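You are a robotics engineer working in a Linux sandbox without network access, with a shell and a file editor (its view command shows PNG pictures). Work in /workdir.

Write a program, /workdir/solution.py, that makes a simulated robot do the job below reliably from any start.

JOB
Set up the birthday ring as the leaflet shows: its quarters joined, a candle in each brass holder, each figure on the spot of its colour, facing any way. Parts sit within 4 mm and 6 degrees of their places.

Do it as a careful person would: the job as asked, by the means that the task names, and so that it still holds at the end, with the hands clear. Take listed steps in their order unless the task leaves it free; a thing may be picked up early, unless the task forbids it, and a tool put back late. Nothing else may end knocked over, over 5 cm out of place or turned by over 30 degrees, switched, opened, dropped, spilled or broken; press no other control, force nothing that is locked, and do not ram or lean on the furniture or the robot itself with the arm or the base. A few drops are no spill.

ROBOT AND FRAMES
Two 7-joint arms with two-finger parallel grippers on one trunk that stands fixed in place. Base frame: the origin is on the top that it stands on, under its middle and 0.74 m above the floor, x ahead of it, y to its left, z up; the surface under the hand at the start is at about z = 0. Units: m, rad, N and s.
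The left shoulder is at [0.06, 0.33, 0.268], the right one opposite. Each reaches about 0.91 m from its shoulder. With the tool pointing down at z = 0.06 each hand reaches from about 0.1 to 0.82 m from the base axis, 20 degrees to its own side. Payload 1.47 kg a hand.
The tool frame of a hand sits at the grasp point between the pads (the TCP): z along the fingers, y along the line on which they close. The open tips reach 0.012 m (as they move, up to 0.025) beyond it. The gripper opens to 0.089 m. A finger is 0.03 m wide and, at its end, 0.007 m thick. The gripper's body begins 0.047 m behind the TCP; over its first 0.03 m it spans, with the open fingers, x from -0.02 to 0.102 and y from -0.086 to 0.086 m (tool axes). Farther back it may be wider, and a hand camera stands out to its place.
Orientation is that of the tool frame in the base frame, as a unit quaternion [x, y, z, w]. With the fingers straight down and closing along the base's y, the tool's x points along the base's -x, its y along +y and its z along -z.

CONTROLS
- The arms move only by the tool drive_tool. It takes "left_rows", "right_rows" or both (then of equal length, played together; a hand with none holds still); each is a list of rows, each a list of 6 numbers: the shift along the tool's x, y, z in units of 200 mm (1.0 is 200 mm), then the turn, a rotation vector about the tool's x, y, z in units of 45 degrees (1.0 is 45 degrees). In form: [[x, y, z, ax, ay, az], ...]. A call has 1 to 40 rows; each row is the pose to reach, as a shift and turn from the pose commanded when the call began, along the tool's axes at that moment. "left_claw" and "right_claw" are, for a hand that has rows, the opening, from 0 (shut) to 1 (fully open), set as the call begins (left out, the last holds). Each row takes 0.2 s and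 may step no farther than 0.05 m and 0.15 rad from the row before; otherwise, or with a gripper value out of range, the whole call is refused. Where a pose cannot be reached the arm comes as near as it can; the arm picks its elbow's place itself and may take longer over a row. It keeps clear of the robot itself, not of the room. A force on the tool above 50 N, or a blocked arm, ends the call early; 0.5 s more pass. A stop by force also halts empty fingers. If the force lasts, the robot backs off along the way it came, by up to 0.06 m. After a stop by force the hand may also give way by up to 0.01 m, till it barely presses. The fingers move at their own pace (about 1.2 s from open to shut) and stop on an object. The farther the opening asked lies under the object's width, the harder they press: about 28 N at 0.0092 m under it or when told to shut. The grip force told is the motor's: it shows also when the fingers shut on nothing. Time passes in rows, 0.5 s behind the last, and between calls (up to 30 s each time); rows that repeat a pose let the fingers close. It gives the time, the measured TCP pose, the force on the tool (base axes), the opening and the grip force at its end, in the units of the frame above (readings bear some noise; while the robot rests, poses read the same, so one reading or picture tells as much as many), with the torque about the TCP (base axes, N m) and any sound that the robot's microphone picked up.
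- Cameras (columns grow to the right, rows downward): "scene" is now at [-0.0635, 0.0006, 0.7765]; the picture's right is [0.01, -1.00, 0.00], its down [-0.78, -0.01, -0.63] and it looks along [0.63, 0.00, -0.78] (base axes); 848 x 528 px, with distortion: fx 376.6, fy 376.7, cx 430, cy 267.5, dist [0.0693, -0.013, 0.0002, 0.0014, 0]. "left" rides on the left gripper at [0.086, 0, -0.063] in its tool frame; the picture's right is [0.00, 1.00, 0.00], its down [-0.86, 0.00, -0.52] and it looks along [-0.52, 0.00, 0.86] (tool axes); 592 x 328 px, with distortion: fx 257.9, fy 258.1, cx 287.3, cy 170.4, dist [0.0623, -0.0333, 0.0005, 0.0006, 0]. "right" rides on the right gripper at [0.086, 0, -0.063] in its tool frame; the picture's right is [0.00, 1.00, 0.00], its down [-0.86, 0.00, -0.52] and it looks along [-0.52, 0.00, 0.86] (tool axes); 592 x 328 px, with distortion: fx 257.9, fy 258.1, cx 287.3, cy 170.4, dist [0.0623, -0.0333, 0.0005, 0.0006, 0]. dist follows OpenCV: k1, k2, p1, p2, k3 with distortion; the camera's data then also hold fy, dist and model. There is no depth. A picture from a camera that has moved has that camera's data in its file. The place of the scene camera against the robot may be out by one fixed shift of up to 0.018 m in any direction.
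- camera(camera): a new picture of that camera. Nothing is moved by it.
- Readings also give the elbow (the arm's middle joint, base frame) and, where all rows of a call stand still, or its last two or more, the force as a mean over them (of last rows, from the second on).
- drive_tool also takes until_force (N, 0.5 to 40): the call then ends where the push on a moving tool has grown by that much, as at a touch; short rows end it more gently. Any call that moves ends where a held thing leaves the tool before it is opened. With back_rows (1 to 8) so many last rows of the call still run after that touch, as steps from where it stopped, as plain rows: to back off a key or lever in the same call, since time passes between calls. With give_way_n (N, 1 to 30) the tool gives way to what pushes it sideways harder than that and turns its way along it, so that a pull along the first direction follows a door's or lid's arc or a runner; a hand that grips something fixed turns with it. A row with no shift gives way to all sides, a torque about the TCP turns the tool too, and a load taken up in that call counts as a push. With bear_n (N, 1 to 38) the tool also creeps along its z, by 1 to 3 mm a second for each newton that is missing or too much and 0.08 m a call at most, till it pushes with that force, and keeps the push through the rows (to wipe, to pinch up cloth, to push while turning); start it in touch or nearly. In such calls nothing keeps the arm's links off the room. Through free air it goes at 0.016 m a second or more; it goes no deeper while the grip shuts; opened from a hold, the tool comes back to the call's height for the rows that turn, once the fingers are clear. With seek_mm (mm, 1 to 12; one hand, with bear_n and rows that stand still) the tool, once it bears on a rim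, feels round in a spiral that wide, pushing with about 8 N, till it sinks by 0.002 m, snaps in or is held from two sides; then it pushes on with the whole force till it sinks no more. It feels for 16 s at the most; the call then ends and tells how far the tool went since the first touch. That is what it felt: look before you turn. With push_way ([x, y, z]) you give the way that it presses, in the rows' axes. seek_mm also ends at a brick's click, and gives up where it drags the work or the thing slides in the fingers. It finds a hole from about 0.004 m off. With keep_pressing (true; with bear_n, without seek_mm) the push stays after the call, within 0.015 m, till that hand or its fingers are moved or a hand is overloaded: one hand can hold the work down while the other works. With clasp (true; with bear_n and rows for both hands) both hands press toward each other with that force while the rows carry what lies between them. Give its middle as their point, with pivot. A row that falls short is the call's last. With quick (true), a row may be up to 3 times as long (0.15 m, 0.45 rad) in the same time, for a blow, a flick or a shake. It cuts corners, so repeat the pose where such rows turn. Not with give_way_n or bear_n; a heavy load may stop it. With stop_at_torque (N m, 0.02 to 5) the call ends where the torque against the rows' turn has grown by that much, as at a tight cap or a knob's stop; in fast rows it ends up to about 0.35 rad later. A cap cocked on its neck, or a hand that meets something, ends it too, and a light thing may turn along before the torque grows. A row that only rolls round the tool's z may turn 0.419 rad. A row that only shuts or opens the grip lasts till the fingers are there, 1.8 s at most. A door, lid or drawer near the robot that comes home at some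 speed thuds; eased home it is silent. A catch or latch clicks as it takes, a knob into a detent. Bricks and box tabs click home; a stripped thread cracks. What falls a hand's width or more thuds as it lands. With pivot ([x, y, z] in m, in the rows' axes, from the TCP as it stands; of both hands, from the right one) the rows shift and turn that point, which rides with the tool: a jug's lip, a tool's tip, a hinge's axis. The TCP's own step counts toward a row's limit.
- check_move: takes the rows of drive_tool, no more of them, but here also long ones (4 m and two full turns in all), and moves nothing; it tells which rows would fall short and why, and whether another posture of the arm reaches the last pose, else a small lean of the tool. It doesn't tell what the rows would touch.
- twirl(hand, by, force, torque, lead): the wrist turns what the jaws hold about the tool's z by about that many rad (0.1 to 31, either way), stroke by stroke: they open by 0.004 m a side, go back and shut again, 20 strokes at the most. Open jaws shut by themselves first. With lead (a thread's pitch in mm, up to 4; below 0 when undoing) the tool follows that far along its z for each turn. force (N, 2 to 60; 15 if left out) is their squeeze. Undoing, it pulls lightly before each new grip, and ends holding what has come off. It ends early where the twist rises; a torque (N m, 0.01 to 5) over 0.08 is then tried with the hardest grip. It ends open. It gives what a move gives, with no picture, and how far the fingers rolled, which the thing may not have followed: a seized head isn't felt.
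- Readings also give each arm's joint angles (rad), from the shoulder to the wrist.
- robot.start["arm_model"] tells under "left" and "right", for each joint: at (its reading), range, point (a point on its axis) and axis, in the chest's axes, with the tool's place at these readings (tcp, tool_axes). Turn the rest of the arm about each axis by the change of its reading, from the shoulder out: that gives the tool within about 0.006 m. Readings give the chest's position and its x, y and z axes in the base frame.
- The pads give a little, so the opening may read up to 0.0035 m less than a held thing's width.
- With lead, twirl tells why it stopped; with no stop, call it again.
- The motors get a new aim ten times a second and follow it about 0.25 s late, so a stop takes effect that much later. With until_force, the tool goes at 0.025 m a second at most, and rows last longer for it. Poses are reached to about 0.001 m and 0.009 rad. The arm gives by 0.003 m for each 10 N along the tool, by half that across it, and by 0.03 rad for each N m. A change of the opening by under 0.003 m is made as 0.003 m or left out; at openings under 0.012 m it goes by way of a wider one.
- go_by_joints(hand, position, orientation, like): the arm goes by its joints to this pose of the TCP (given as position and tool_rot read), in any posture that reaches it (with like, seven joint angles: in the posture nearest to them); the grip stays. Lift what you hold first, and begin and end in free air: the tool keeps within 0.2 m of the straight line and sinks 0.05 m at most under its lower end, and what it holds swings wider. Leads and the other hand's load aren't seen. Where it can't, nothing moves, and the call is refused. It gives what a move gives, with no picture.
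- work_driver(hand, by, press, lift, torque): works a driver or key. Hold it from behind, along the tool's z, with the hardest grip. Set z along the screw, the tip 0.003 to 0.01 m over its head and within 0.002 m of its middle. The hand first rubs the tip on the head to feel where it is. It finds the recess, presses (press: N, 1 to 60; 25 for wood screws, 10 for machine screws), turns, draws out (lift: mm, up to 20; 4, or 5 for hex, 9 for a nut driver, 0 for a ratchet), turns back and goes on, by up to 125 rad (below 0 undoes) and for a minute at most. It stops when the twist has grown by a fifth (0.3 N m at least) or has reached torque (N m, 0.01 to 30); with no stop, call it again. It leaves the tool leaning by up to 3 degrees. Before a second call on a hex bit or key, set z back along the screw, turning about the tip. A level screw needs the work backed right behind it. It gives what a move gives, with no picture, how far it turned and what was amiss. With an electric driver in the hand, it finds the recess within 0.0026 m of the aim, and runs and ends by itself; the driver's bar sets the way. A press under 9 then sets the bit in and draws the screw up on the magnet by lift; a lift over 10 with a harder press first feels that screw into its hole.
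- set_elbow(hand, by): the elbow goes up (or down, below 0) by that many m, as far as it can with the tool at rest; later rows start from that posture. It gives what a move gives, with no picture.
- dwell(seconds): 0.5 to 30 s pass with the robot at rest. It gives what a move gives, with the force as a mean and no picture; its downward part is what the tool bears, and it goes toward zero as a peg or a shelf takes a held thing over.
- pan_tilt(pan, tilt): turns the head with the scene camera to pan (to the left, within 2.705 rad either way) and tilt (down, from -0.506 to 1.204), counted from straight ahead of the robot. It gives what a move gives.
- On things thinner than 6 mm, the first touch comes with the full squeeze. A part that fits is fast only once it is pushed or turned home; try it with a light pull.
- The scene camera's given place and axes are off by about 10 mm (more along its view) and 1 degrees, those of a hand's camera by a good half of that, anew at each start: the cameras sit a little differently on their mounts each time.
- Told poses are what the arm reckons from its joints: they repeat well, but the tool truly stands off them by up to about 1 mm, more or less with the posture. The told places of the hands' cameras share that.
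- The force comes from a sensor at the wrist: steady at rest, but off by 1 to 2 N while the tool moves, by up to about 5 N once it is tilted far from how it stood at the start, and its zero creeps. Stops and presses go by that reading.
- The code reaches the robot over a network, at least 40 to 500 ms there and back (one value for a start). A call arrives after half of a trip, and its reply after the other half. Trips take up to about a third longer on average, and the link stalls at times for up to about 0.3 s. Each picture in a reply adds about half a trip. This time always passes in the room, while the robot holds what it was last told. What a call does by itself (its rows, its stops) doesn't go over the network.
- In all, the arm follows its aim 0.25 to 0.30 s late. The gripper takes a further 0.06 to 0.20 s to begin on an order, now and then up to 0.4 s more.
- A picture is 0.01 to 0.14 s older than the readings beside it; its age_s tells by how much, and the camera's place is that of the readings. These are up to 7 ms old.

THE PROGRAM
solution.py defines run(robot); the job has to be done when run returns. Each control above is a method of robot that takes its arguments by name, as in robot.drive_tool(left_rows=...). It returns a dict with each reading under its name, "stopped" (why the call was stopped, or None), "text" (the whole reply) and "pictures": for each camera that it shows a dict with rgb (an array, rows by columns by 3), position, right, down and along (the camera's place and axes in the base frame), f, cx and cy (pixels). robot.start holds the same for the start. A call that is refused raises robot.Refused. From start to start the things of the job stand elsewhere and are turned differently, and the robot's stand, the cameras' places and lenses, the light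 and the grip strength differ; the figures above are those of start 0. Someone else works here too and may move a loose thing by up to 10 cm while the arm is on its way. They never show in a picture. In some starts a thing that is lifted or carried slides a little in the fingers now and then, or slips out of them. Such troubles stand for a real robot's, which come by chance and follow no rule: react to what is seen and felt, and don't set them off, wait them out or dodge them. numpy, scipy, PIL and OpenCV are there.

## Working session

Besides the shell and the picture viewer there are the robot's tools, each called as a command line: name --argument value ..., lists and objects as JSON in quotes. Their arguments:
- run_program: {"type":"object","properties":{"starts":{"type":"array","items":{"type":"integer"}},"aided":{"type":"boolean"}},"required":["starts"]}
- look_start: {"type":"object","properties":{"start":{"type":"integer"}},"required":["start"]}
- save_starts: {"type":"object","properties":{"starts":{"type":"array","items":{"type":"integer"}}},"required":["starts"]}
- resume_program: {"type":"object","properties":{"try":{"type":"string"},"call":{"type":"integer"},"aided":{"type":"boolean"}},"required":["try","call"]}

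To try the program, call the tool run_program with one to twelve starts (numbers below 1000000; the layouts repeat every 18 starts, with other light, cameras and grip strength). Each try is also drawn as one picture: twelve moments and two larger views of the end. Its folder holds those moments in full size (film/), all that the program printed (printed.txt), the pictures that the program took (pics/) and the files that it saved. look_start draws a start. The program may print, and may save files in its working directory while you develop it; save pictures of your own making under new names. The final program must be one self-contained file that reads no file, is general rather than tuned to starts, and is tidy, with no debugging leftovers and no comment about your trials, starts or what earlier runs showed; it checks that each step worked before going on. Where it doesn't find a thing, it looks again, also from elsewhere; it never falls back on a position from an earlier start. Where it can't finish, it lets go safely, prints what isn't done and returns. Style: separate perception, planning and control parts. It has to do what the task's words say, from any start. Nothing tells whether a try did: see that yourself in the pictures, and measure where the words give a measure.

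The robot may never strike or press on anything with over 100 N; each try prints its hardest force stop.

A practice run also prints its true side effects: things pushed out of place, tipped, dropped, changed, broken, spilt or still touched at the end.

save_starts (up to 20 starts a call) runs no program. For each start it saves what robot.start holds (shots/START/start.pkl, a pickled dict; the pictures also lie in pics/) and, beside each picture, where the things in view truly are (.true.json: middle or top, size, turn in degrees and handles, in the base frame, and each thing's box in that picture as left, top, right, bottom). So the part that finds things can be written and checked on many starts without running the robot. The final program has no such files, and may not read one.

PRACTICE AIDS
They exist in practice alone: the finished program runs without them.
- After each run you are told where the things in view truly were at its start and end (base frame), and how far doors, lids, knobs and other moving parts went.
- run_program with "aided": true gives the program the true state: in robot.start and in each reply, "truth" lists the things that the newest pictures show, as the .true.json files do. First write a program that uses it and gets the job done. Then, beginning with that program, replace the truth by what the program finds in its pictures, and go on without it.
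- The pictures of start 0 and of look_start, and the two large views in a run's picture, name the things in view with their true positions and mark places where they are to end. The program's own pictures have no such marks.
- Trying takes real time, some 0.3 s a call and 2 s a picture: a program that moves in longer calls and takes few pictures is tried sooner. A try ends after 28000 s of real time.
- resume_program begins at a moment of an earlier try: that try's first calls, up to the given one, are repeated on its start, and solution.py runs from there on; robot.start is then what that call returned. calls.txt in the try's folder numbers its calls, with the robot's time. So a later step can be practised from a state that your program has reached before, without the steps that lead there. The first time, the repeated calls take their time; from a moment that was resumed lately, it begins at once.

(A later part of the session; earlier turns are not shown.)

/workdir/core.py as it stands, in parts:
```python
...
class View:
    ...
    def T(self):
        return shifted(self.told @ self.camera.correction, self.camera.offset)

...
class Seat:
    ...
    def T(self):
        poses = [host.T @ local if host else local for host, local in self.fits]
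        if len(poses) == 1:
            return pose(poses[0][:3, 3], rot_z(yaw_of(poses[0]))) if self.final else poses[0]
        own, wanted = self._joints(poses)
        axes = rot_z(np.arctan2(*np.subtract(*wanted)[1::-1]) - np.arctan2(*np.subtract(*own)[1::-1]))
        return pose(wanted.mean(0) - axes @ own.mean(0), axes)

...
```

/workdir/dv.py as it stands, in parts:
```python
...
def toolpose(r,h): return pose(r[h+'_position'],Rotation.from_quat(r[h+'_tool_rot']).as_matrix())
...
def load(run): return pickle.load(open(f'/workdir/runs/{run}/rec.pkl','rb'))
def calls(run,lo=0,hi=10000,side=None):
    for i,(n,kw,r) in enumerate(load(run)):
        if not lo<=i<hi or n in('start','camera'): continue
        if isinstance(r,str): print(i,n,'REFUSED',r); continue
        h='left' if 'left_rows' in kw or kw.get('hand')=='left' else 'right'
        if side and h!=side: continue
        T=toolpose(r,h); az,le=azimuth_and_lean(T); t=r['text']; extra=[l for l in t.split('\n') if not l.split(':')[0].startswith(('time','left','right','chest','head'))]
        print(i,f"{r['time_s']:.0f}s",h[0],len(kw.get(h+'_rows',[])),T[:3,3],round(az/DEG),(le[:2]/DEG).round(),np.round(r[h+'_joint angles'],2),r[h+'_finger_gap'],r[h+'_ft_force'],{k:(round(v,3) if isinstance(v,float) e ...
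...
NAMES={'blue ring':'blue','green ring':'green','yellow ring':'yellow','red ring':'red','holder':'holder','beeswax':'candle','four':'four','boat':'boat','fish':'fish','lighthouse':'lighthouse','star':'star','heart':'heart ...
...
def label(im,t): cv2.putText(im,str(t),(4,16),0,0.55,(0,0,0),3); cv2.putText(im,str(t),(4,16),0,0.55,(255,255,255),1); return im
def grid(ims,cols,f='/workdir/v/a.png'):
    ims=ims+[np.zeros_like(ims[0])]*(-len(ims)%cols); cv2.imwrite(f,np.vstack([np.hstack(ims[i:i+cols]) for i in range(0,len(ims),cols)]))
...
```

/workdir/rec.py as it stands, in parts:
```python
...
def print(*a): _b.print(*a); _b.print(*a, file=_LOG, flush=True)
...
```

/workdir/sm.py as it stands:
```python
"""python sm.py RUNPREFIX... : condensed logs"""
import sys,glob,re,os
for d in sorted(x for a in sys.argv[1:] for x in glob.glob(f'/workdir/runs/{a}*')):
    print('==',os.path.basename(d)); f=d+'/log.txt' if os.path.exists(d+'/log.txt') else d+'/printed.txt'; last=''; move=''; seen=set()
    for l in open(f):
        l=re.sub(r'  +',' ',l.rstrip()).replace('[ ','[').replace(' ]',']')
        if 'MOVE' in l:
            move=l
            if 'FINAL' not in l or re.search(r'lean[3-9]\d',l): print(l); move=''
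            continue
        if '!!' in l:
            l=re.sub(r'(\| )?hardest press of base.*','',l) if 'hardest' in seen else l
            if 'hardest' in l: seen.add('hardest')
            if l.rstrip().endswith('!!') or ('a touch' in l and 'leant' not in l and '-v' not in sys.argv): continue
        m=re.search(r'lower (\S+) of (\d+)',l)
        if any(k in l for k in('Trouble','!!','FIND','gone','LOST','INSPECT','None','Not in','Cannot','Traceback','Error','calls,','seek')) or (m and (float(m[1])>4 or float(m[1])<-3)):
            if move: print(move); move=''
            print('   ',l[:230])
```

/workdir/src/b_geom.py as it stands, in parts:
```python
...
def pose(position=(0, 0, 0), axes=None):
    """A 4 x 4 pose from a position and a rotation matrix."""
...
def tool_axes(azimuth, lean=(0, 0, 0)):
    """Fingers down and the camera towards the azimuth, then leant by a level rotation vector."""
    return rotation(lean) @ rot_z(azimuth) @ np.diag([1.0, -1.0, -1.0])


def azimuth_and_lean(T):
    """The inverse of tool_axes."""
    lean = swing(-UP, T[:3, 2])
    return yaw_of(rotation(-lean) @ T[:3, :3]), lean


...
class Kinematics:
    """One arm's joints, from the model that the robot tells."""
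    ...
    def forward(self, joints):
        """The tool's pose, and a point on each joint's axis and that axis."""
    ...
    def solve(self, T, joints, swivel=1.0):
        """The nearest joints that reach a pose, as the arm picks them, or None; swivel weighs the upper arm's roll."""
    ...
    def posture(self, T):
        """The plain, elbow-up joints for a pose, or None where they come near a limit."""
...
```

View /workdir/runs/016_start52/film.png

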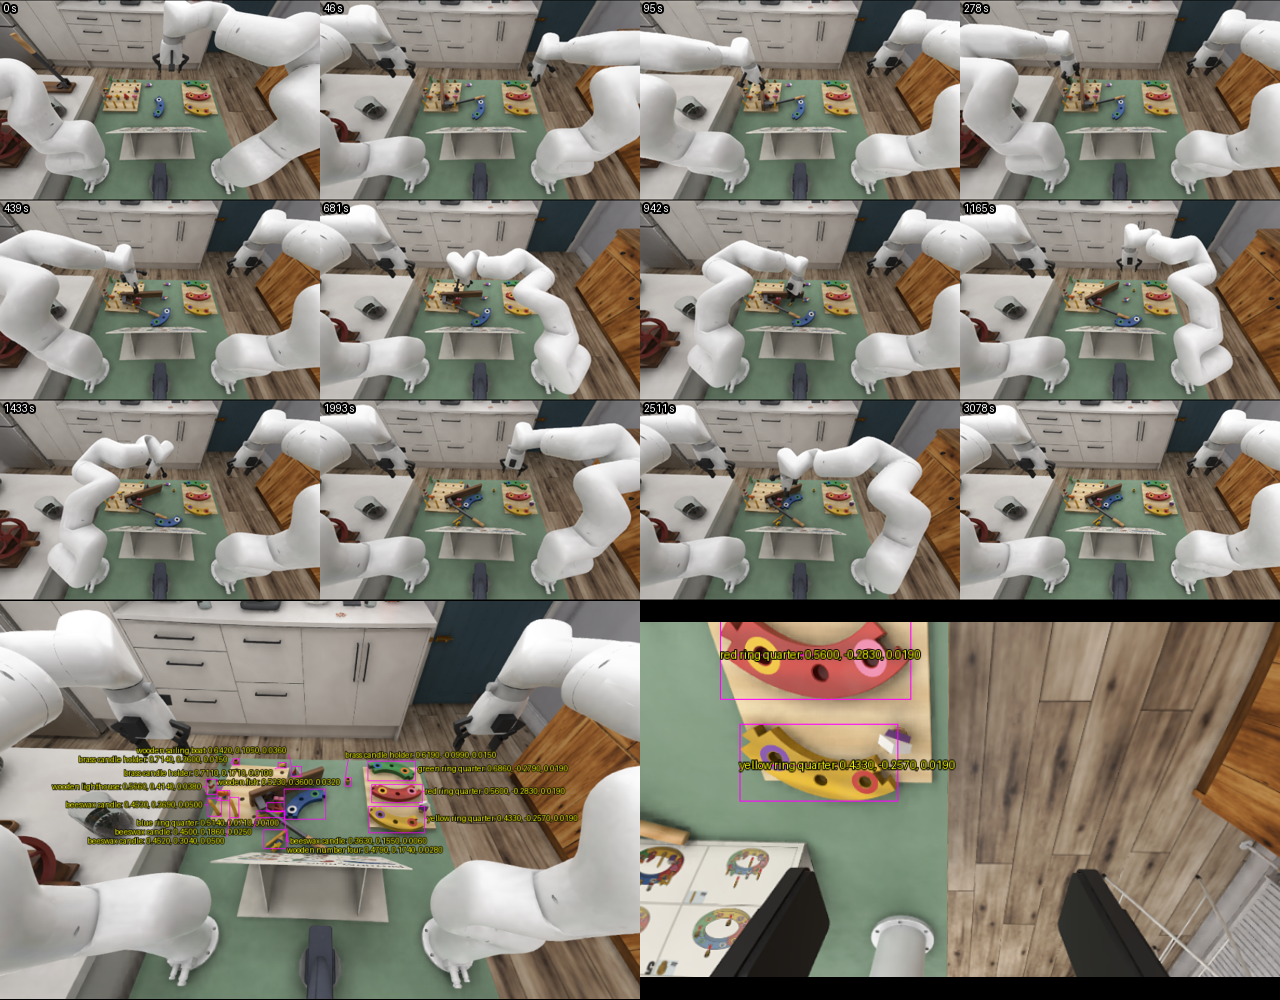

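```bash
cd /workdir && ls runs/016_start52/pics | head -8; ls runs/016_start52/film; python -c "
from dv import *
L=load('016_start52'); st=L[0][2]; print(st['left_position'],st['left_joint angles'],azimuth_and_lean(toolpose(st,'left')))
calls('016_start52',0,8)
fs=sorted(glob.glob('runs/016_start52/pics/*.png'))[:6]; print(fs)
F=sorted(glob.glob('runs/016_start52/film/*'))
ims=[cv2.resize(cv2.imread(f),(848,528)) for f in F[:2]]+[label(cv2.resize(cv2.imread(f),(848,528)),f[-14:]) for f in fs if 'left' in f][:2]
grid(ims,2)" | cut -c1-400
```

```text
000_left.json
000_left.png
000_right.json
000_right.png
000_scene.json
000_scene.png
004_left.json
004_left.png
00_0s.png
01_46s.png
02_95s.png
03_278s.png
04_439s.png
05_681s.png
06_942s.png
07_1165s.png
08_1433s.png
09_1993s.png
10_2511s.png
11_3078s.png
[0.2939, 0.7902, 0.2926] [-0.105, 0.26, -1.127, 1.696, 0.243, 1.339, 1.866] (np.float64(-3.1395926542564596), array([ 0.   , -0.002,  0.   ]))
1 3s l 0 [0.4571 0.5277 0.2853] 90 [-10.   0.] [ 0.22 -0.07 -0.73  1.92  0.11  1.35  1.04] 0.0888 [-0.3, -0.2, 0.2] {'hand': 'left', 'position': [0.4573235566110492, 0.5263011768199706, 0.2850669452033123], 'like': [0.043183630087404126, -0.060799284350881944, -0.563520938718368, 1.9255191486372745, 0.12154447782030134, 1.3534810022963484, 1.0287206260228858], 'orientation': [0.7018994196482362, 0
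2 6s l 0 [0.4204 0.2603 0.32  ] 0 [ 0. -0.] [ 0.21 -0.38 -0.01  2.15 -0.    1.37  0.19] 0.0888 [-0.2, 0.2, 0.2] {'hand': 'left', 'position': [0.42, 0.26, 0.32], 'like': [0.19136726017480826, -0.3815985687017639, -4.187743673581755e-05, 2.1550382972745488, 8.895564060267393e-05, 1.3679620045926968, 0.19144125204577128], 'orientation': [1.0, 0.0, 0.0, 0.0]} 
4 8s l 0 [0.44   0.3993 0.3199] 0 [-0. -0.] [-0.18 -0.32  0.    2.1   0.    1.36 -0.18] 0.0888 [-0.2, 0.1, -0.1] {'hand': 'left', 'position': [0.44, 0.4, 0.32], 'like': [-0.18284029871895863, -0.31456569123173744, -3.860346438489213e-05, 2.0973499758341174, 8.611506780374666e-05, 1.358674456518572, -0.18276261484833964], 'orientation': [1.0, 0.0, 0.0, 0.0]} 
6 12s r 0 [ 0.5124 -0.0432  0.3178] 90 [0. 0.] [ 0.5   0.2   0.06  1.54 -0.    1.4  -1.  ] 0.0888 [0.3, -0.4, 0.1] {'hand': 'right', 'position': [0.5118110024944684, -0.0433499444230418, 0.3175699927761111], 'like': [0.4967905170135874, 0.19571210348645487, 0.07349988697078404, 1.5438305586355694, -0.00450563143505979, 1.401711378439918, -1.000689508711031], 'orientation': [0.7072485324960834, 0.7
7 15s r 0 [ 0.5595 -0.05    0.2799] 0 [ 0. -0.] [ 0.52  0.33 -0.02  1.47  0.01  1.34  0.51] 0.0888 [-0.1, -0.4, 0.4] {'hand': 'right', 'position': [0.56, -0.05, 0.28], 'like': [0.5105810340271748, 0.33542420697290976, -2.2605843190569228e-07, 1.459661117271139, -1.1262870119580284e-05, 1.346422756879836, 0.510620982577938], 'orientation': [1.0, 0.0, 0.0, 0.0]} 
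['runs/016_start52/pics/000_left.png', 'runs/016_start52/pics/000_right.png', 'runs/016_start52/pics/000_scene.png', 'runs/016_start52/pics/004_left.png', 'runs/016_start52/pics/006_left.png', 'runs/016_start52/pics/010_right.png']
```

View /workdir/v/a.png

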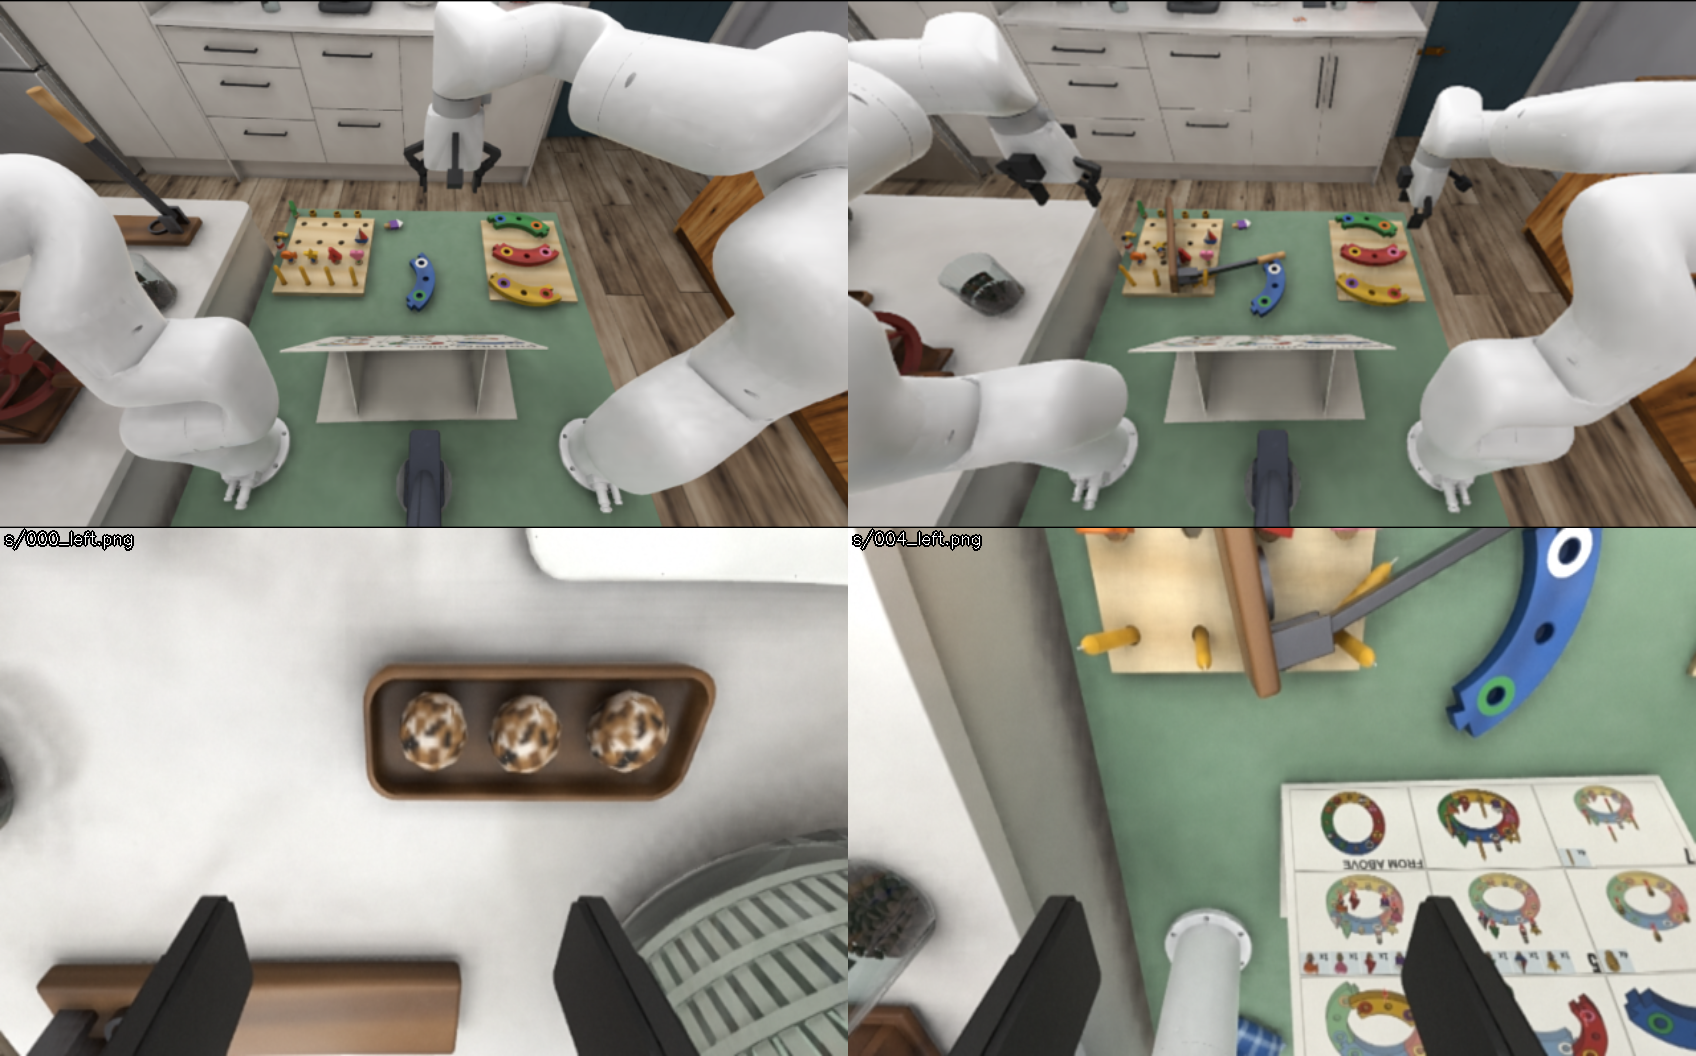

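save_starts --starts '[900,901,902,903,904,905,906,907,908,909,910,911,912,913,914,915,916,917,918,919]'

```text
shots/900: start.pkl, pics/000_scene.true.json, pics/000_right.true.json, pics/000_left.true.json
shots/901: start.pkl, pics/000_scene.true.json, pics/000_right.true.json, pics/000_left.true.json
shots/902: start.pkl, pics/000_scene.true.json, pics/000_right.true.json, pics/000_left.true.json
shots/903: start.pkl, pics/000_scene.true.json, pics/000_right.true.json, pics/000_left.true.json
shots/904: start.pkl, pics/000_scene.true.json, pics/000_right.true.json, pics/000_left.true.json
shots/905: start.pkl, pics/000_scene.true.json, pics/000_right.true.json, pics/000_left.true.json
shots/906: start.pkl, pics/000_scene.true.json, pics/000_right.true.json, pics/000_left.true.json
shots/907: start.pkl, pics/000_scene.true.json, pics/000_right.true.json, pics/000_left.true.json
shots/908: start.pkl, pics/000_scene.true.json, pics/000_right.true.json, pics/000_left.true.json
shots/909: start.pkl, pics/000_scene.true.json, pics/000_right.true.json, pics/000_left.true.json
shots/910: start.pkl, pics/000_scene.true.json, pics/000_right.true.json, pics/000_left.true.json
shots/911: start.pkl, pics/000_scene.true.json, pics/000_right.true.json, pics/000_left.true.json
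shots/912: start.pkl, pics/000_scene.true.json, pics/000_right.true.json, pics/000_left.true.json
shots/913: start.pkl, pics/000_scene.true.json, pics/000_right.true.json, pics/000_left.true.json
shots/914: start.pkl, pics/000_scene.true.json, pics/000_right.true.json, pics/000_left.true.json
shots/915: start.pkl, pics/000_scene.true.json, pics/000_right.true.json, pics/000_left.true.json
shots/916: start.pkl, pics/000_scene.true.json, pics/000_right.true.json, pics/000_left.true.json
shots/917: start.pkl, pics/000_scene.true.json, pics/000_right.true.json, pics/000_left.true.json
shots/918: start.pkl, pics/000_scene.true.json, pics/000_right.true.json, pics/000_left.true.json
shots/919: start.pkl, pics/000_scene.true.json, pics/000_right.true.json, pics/000_left.true.json
```

save_starts --starts '[920,921,922,923,924,925,926,927,928,929,930,931,932,933,934,935,936,937,938,52]'

```text
shots/920: start.pkl, pics/000_scene.true.json, pics/000_right.true.json, pics/000_left.true.json
shots/921: start.pkl, pics/000_scene.true.json, pics/000_right.true.json, pics/000_left.true.json
shots/922: start.pkl, pics/000_scene.true.json, pics/000_right.true.json, pics/000_left.true.json
shots/923: start.pkl, pics/000_scene.true.json, pics/000_right.true.json, pics/000_left.true.json
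shots/924: start.pkl, pics/000_scene.true.json, pics/000_right.true.json, pics/000_left.true.json
shots/925: start.pkl, pics/000_scene.true.json, pics/000_right.true.json, pics/000_left.true.json
shots/926: start.pkl, pics/000_scene.true.json, pics/000_right.true.json, pics/000_left.true.json
shots/927: start.pkl, pics/000_scene.true.json, pics/000_right.true.json, pics/000_left.true.json
shots/928: start.pkl, pics/000_scene.true.json, pics/000_right.true.json, pics/000_left.true.json
shots/929: start.pkl, pics/000_scene.true.json, pics/000_right.true.json, pics/000_left.true.json
shots/930: start.pkl, pics/000_scene.true.json, pics/000_right.true.json, pics/000_left.true.json
shots/931: start.pkl, pics/000_scene.true.json, pics/000_right.true.json, pics/000_left.true.json
shots/932: start.pkl, pics/000_scene.true.json, pics/000_right.true.json, pics/000_left.true.json
shots/933: start.pkl, pics/000_scene.true.json, pics/000_right.true.json, pics/000_left.true.json
shots/934: start.pkl, pics/000_scene.true.json, pics/000_right.true.json, pics/000_left.true.json
shots/935: start.pkl, pics/000_scene.true.json, pics/000_right.true.json, pics/000_left.true.json
shots/936: start.pkl, pics/000_scene.true.json, pics/000_right.true.json, pics/000_left.true.json
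shots/937: start.pkl, pics/000_scene.true.json, pics/000_right.true.json, pics/000_left.true.json
shots/938: start.pkl, pics/000_scene.true.json, pics/000_right.true.json, pics/000_left.true.json
shots/52: start.pkl, pics/000_scene.true.json, pics/000_right.true.json, pics/000_left.true.json
```

```bash
cd /workdir && cat > t31.py <<'E'
from dv import *
S=[(s,pickle.load(open(f'shots/{s}/start.pkl','rb'))) for s in [*range(18),*range(900,939),52]]
for run in glob.glob('runs/01[346]*'):
    s=int(run.split('start')[1])
    if s!=52: S.append((s,load(run[5:])[0][2]))
for s,st in sorted(S,key=lambda x:(x[0]%18,x[0])):
    l,r=np.array(st['left_position']),np.array(st['right_position'])
    odd=l[1]>0.47 or abs(r[1])>0.2 or l[0]<0.3 or l[1]<0.2
    if odd: print(s%18,s,l,np.round(st['left_joint angles'],2),st['left_elbow'],r)
A=np.array([st['right_position'] for s,st in S]); print(len(S),A.min(0),A.max(0))
A=np.array([st['left_position'] for s,st in S]); print(A.min(0),A.max(0))
print(np.array([st['right_joint angles'] for s,st in S]).min(0),np.array([st['right_joint angles'] for s,st in S]).max(0))
names={}
for f in glob.glob('shots/*/pics/*.true.json'):
    for t in json.load(open(f))['things']:
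        if not any(n in t['name'] for n in NAMES): names.setdefault(t['name'],t)
print(list(names.values())[:8])
ims=[label(cv2.resize(cv2.imread(f'shots/{s}/pics/000_scene.png')[:,:480],None,fx=.55,fy=.55),s) for s in range(900,918)]
grid(ims,6)
E
python t31.py | cut -c1-250
```

```text
4 40 [0.4597 0.4715 0.2928] [-1.08 -0.24  0.67  2.05  0.16  1.28  2.67] [0.0741, 0.2871, 0.5621] [ 0.4621 -0.0255  0.2547]
7 25 [0.2732 0.2806 0.2828] [ 0.88 -1.05 -0.4   2.58 -0.35  1.57 -2.47] [-0.0698, 0.5202, 0.4562] [ 0.5077 -0.0187  0.3024]
8 926 [0.2987 0.2534 0.2512] [ 0.97 -0.93 -0.48  2.61 -0.39  1.42 -2.41] [-0.0378, 0.515, 0.4799] [ 0.3907 -0.0321  0.2949]
12 30 [0.3464 0.4714 0.3518] [-0.74 -0.55  0.2   2.18  0.11  1.5   2.57] [-0.013, 0.248, 0.5449] [0.4618 0.0304 0.3353]
15 915 [0.2716 0.6695 0.2624] [-0.64 -0.27 -0.34  2.2  -0.09  1.2   2.21] [0.0258, 0.326, 0.564] [ 0.3872 -0.0567  0.3323]
16 34 [0.4302 0.4747 0.2462] [-0.46 -0.25  0.08  2.25  0.02  1.14  2.75] [0.042, 0.3159, 0.565] [0.4633 0.0088 0.3316]
16 52 [0.2939 0.7902 0.2926] [-0.1   0.26 -1.13  1.7   0.24  1.34  1.87] [0.152, 0.3869, 0.5451] [ 0.4609 -0.0415  0.3489]
16 934 [0.2852 0.2683 0.2962] [ 0.89 -0.97 -0.39  2.52 -0.32  1.56 -2.48] [-0.0601, 0.5089, 0.4741] [ 0.4625 -0.0148  0.3255]
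71 [ 0.3839 -0.1013  0.2464] [0.5549 0.0776 0.3506]
[0.2716 0.2534 0.2462] [0.4864 0.7902 0.3519]
[-0.112 -0.234 -0.782  1.461 -0.209  1.157 -2.621] [ 1.592  0.408  0.684  2.08   0.014  1.464 -2.288]
[]
```

View /workdir/v/a.png

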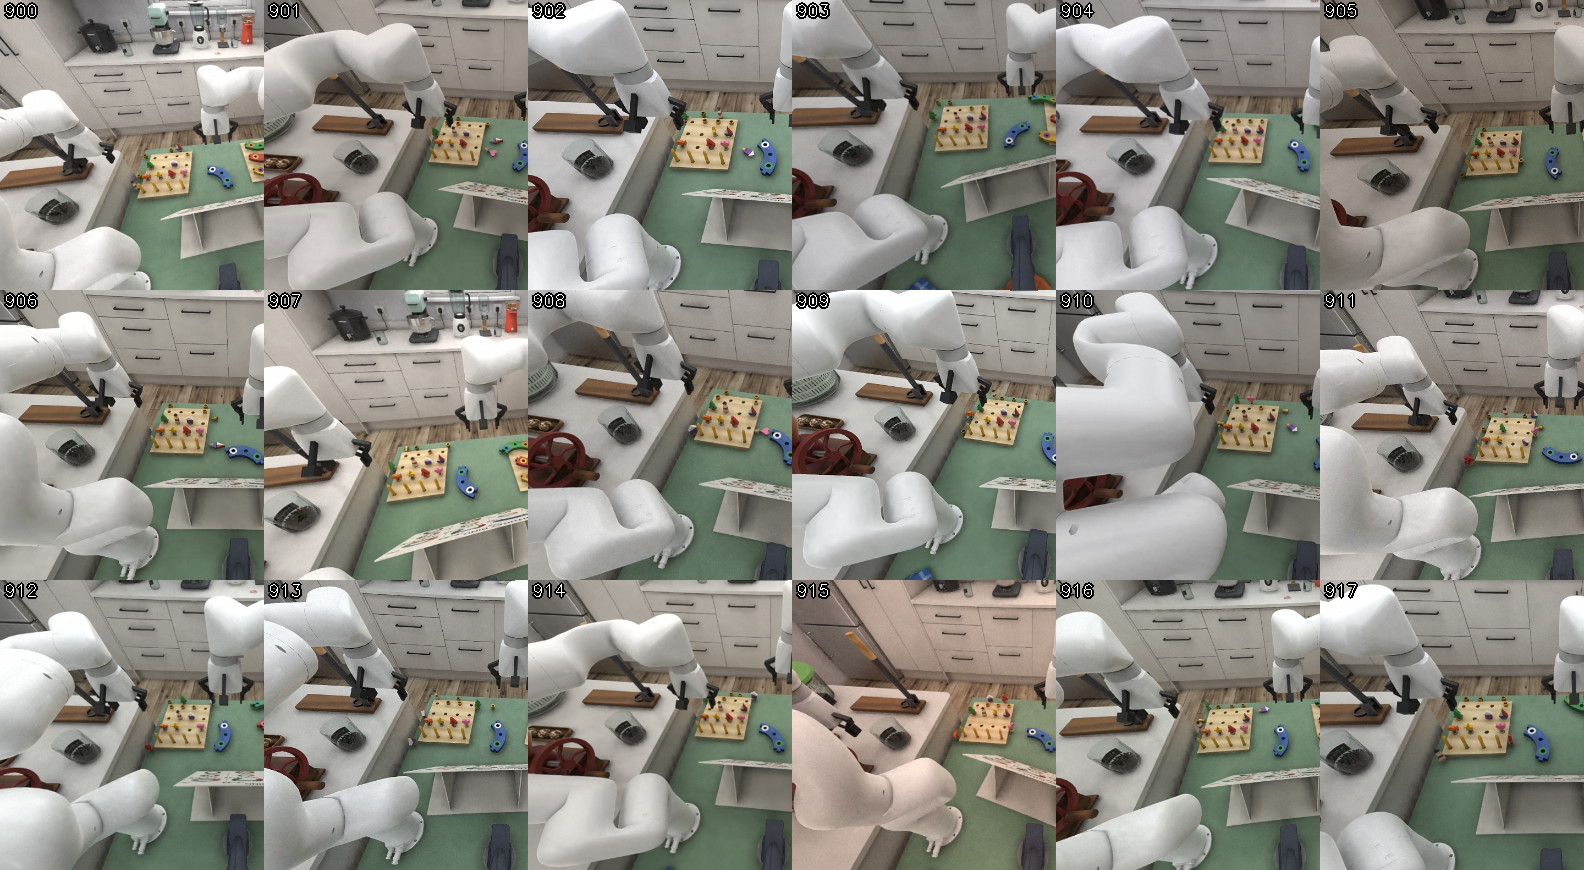

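```bash
cd /workdir && python -c "
from dv import *
st=pickle.load(open('shots/52/start.pkl','rb')); p=st['pictures']['scene']
R=np.array([p['right'],p['down'],p['along']]).T; o=np.array(p['position']); Kc=np.array([[p['f'],0,p['cx']],[0,p['fy'],p['cy']],[0,0,1]])
def ray(u,v): x=cv2.undistortPoints(np.array([[[u,v]]],float),Kc,np.array(p['dist']))[0,0]; return R@np.r_[x,1]
d=ray(176,222); piv=o+d*(0.2-o[2])/d[2]; print('pivot',piv)
d=ray(120,228); print('board',o+d*(0.19-o[2])/d[2])
for x in (-.04,0,.04): d=ray(30,90); print('tip',o+d*(piv[0]+x-o[0])/d[0])
for s in (52,915,34,40,30,25,5,9,3):
    st=pickle.load(open(f'shots/{s}/start.pkl','rb')) if s not in (34,40,30,25) else load(f'014_start{s}')[0][2]
    K=Kinematics(st['arm_model']['left'],st['chest position']); j=np.array(st['left_joint angles']); T=toolpose(st,'left')
    for z in np.arange(T[2,3],0.541,0.01): j=K.solve(pose(np.r_[T[:2,3],z],T[:3,:3]),j)
    k=K.posture(pose((0.38,0.24,0.52),tool_axes(0)))
    print(s,j.round(2),k.round(2),'z',np.array([K.forward(q)[0][2,3] for q in np.linspace(j,k,7)]).round(2),'x',np.array([K.forward(q)[0][0,3] for q in np.linspace(j,k,7)]).round(2))
ims=[cv2.resize(cv2.imread(f),(800,480)) for f in ('shots/915/pics/000_scene.png','shots/915/pics/000_left.png')]; grid(ims,2)
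"
```

```text
pivot [0.5274 0.6057 0.2   ]
board [0.5148 0.7299 0.19  ]
tip [0.4874 0.619  0.5126]
tip [0.5274 0.6639 0.4934]
tip [0.5674 0.7087 0.4743]Traceback (most recent call last):
  File "<string>", line 12, in <module>
    for z in np.arange(T[2,3],0.541,0.01): j=K.solve(pose(np.r_[T[:2,3],z],T[:3,:3]),j)
                                             ~~~~~~~^^^^^^^^^^^^^^^^^^^^^^^^^^^^^^^^^^^
  File "/workdir/core.py", line 495, in solve
    joints += step * min(1, 0.5 / np.abs(step).max())
ValueError: non-broadcastable output operand with shape () doesn't match the broadcast shape (7,)
```

View /workdir/v/a.png

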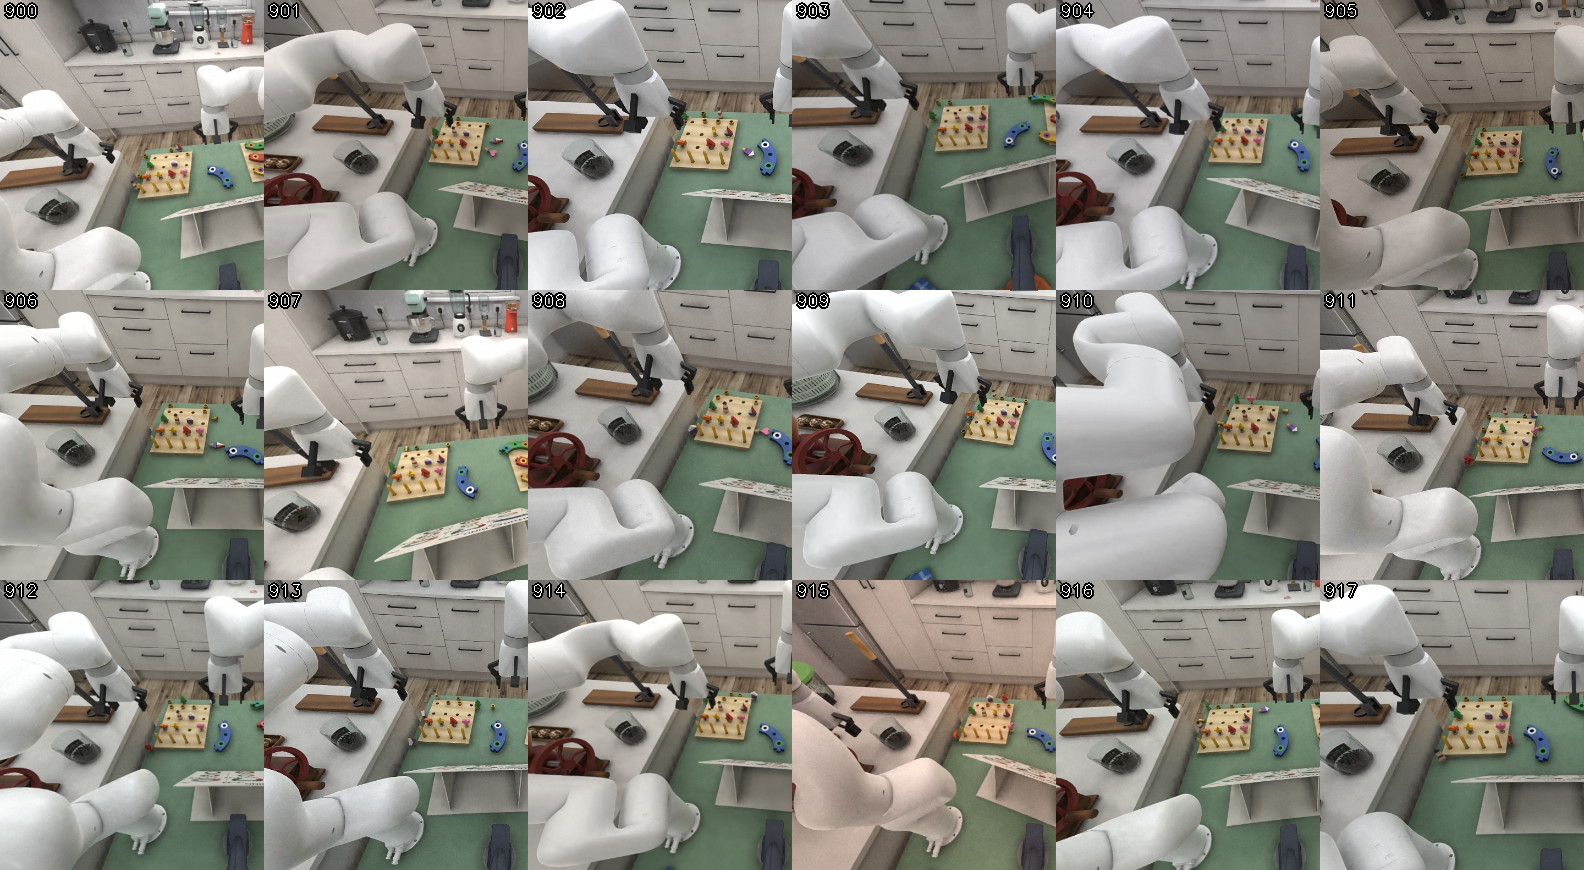

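```bash
cd /workdir && python sm.py 016_start38 | cut -c1-220; grep -n -B9 -A3 "slipped" runs/016_start38/log.txt | sed 's/  */ /g' | cut -c1-200 | head -60
```

```text
== 016_start38
    [61] FIND 17 views 23s leaflet:0.68
[61] MOVE house l c6.5 (g2.4 p0.3 r0.0) w37 [0.496 0.088 0.027] az60 lean46 -> [0.63 0.083 0.046] az-120 lean50 tilt0 t=100
[83] MOVE blue l c0.4 (g0.0 p0.0 r0.0) w50 [0.49 0.01 0.027] az10 lean0 -> [0.599 -0.002 0.027] az90 lean0 FINAL t=173
    [94] !! stopped in row 2 (left hand): the held thing left the tool; the commanded pose is now the measured one
    Trouble: the blue slipped out of the fingers.
    [103] FIND 4 views 1s blue:0.94@[0.487 0.025 0.01]/0
[103] MOVE blue l c0.5 (g0.0 p0.0 r0.0) w50 [0.489 0.013 0.027] az-174 lean0 -> [0.599 -0.002 0.027] az-90 lean0 FINAL t=211
    [113] !! stopped in row 3 (left hand): the held thing left the tool; the commanded pose is now the measured one
    Trouble: the blue slipped out of the fingers.
    [122] FIND 4 views 1s blue:0.94@[0.486 0.031 0.01]/0
[122] MOVE blue l c1.0 (g0.7 p0.0 r0.0) w50 [0.469 0.018 0.027] az-1 lean0 -> [0.598 -0.021 0.027] az80 lean0 FINAL t=246
    [132] !! stopped in row 3 (left hand): the held thing left the tool; the commanded pose is now the measured one
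    Trouble: the blue slipped out of the fingers.
    [141] FIND 4 views 1s blue:0.94@[0.498 0.025 0.01]/0
[422] MOVE fish l c0.6 (g0.0 p0.0 r0.0) w12 [0.515 0.382 0.062] az-92 lean10 -> [0.437 -0.099 0.062] az-45 lean10 FINAL t=928
    [423] sweep l 1/1 3.9s [0.1 0.05 -0.14 2.2 -0.22 0.9 -1.5] (-0.2 0.4 0.1)(0.1 -0.0 0.1) !! joints off 0.16
[459] MOVE candle l c0.0 (g0.0 p0.0 r0.0) w12 [0.439 0.262 0.071] az-8 lean0 -> [0.381 -0.003 0.088] az-45 lean0 FINAL t=1018
    [470] sweep l 1/1 2.0s [0.48 0.03 0.33 2.14 -0.01 0.97 0.03] (-0.4 -1.0 0.1)(0.0 0.0 0.1) !! joints off 0.33
[495] MOVE candle l c0.0 (g0.0 p0.0 r0.0) w12 [0.44 0.324 0.071] az1 lean0 -> [0.489 0.109 0.087] az-30 lean0 FINAL t=1102
    [513] INSPECT
    529 calls, 165 pictures, 1320s real, cpu 58s
37-[78] held (-0.1 -0.0 -0.1)(0.4 0.1 -0.0) 0.63
38-[80] lower 0.4 of 0 gap 0.038 off (-0.6 -0.1)
39-[83] refit house (1.5 -0.7 0.1)(-0.0 0.2 -0.9) 0.86
40-[83] MOVE blue l c0.4 (g0.0 p0.0 r0.0) w50 [0.49 0.01 0.027] az10 lean0 -> [ 0.599 -0.002 0.027] az90 lean0 FINAL t=173
41-[85] sweep l 1/2 5.8s [ 0.65 0.34 -0.01 1.93 0. 0.87 0.82] (-0.3 0.1 -0.0)(-0.1 -0.2 0.1) 
42-[87] refit blue (-0.2 0.0 -0.2)(0.1 -0.1 0.0) 0.96
43-[89] refit blue (-0.1 -0.0 -0.0)(0.0 0.1 -0.0) 0.95
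44-[93] held (-0.5 0.6 -0.4)(-0.6 -0.4 0.2) 0.89
45-[94] !! stopped in row 2 (left hand): the held thing left the tool; the commanded pose is now the measured one
46:Trouble: the blue slipped out of the fingers.
47-[95] sweep l 1/1 2.7s [ 0.65 0.28 -0.03 1.92 0.01 0.94 2.09] (0.3 0.5 0.3)(-0.0 -0.2 0.0) 
48-[98] sweep l 1/1 3.4s [ 0.57 0.28 0.06 1.92 -0.02 0.94 0.71] (0.4 -0.4 -0.4)(-0.1 -0.0 -0.1) 
49-[100] sweep l 1/1 3.6s [ 0.62 0.28 0. 1.92 0. 0.94 -0.7 ] (-0.0 0.5 0.6)(-0.1 0.1 -0.0) 
50-[102] sweep l 1/1 3.4s [ 0.6 0.28 0.03 1.92 -0.01 0.94 -2.09] (0.3 0.1 0.3)(-0.0 0.1 0.0) 
51-[103] FIND 4 views 1s blue:0.94@[0.487 0.025 0.01 ]/0
52-[103] MOVE blue l c0.5 (g0.0 p0.0 r0.0) w50 [0.489 0.013 0.027] az-174 lean0 -> [ 0.599 -0.002 0.027] az-90 lean0 FINAL t=211
53-[104] sweep l 1/1 3.4s [ 0.62 0.33 0.02 1.94 -0.01 0.87 -2.4 ] (0.5 -0.4 -0.1)(0.1 -0.1 -0.3) 
54-[106] refit blue (0.3 0.0 -0.7)(-0.0 0.3 -0.1) 0.95
55-[108] refit blue (0.1 0.2 0.1)(0.0 -0.1 0.0) 0.92
56-[112] held (-0.1 -0.0 -0.3)(-0.1 -0.5 0.5) 0.89
57-[113] !! stopped in row 3 (left hand): the held thing left the tool; the commanded pose is now the measured one
58:Trouble: the blue slipped out of the fingers.
59-[114] sweep l 1/1 1.6s [ 0.61 0.26 0.01 1.95 -0. 0.93 -2.09] (-0.5 0.2 0.1)(-0.1 -0.0 0.1) 
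60-[117] sweep l 1/1 3.4s [ 0.66 0.26 -0.05 1.94 0.02 0.93 -0.71] (-0.0 -0.1 0.2)(0.0 0.0 -0.1) 
61-[119] sweep l 1/1 3.5s [ 0.66 0.26 -0.04 1.94 0.01 0.93 0.69] (-0.3 -0.1 -0.1)(0.0 0.0 0.2) 
62-[121] sweep l 1/1 3.4s [ 0.66 0.26 -0.05 1.94 0.02 0.94 2.08] (-0.1 0.0 0.6)(0.0 0.0 -0.1) 
63-[122] FIND 4 views 1s blue:0.94@[0.486 0.031 0.01 ]/0
64-[122] MOVE blue l c1.0 (g0.7 p0.0 r0.0) w50 [0.469 0.018 0.027] az-1 lean0 -> [ 0.598 -0.021 0.027] az80 lean0 FINAL t=246
65-[123] sweep l 1/1 4.6s [ 0.62 0.28 0.04 2.02 -0.01 0.85 0.64] (-0.0 -0.4 -0.3)(0.2 0.1 -0.1) 
66-[125] refit blue (-0.4 0.3 -0.9)(0.2 0.1 0.1) 0.96
67-[127] refit blue (-0.2 0.0 0.2)(-0.1 0.0 -0.1) 0.95
68-[131] held (0.2 0.6 0.0)(-0.1 -0.3 -0.3) 0.87
69-[132] !! stopped in row 3 (left hand): the held thing left the tool; the commanded pose is now the measured one
70:Trouble: the blue slipped out of the fingers.
71-[133] sweep l 1/1 2.9s [ 0.63 0.26 -0.02 1.96 0.01 0.93 2.09] (-0.1 -0.7 -0.0)(0.0 0.2 0.1) 
72-[136] sweep l 1/1 3.5s [ 0.56 0.26 0.06 1.96 -0.02 0.93 0.71] (-0.2 -0.6 -0.2)(0.2 0.0 -0.2) 
73-[138] sweep l 1/1 3.4s [ 0.58 0.25 0.04 1.96 -0.01 0.93 -0.69] (-0.6 -0.2 -0.4)(0.1 -0.1 -0.0) 
```

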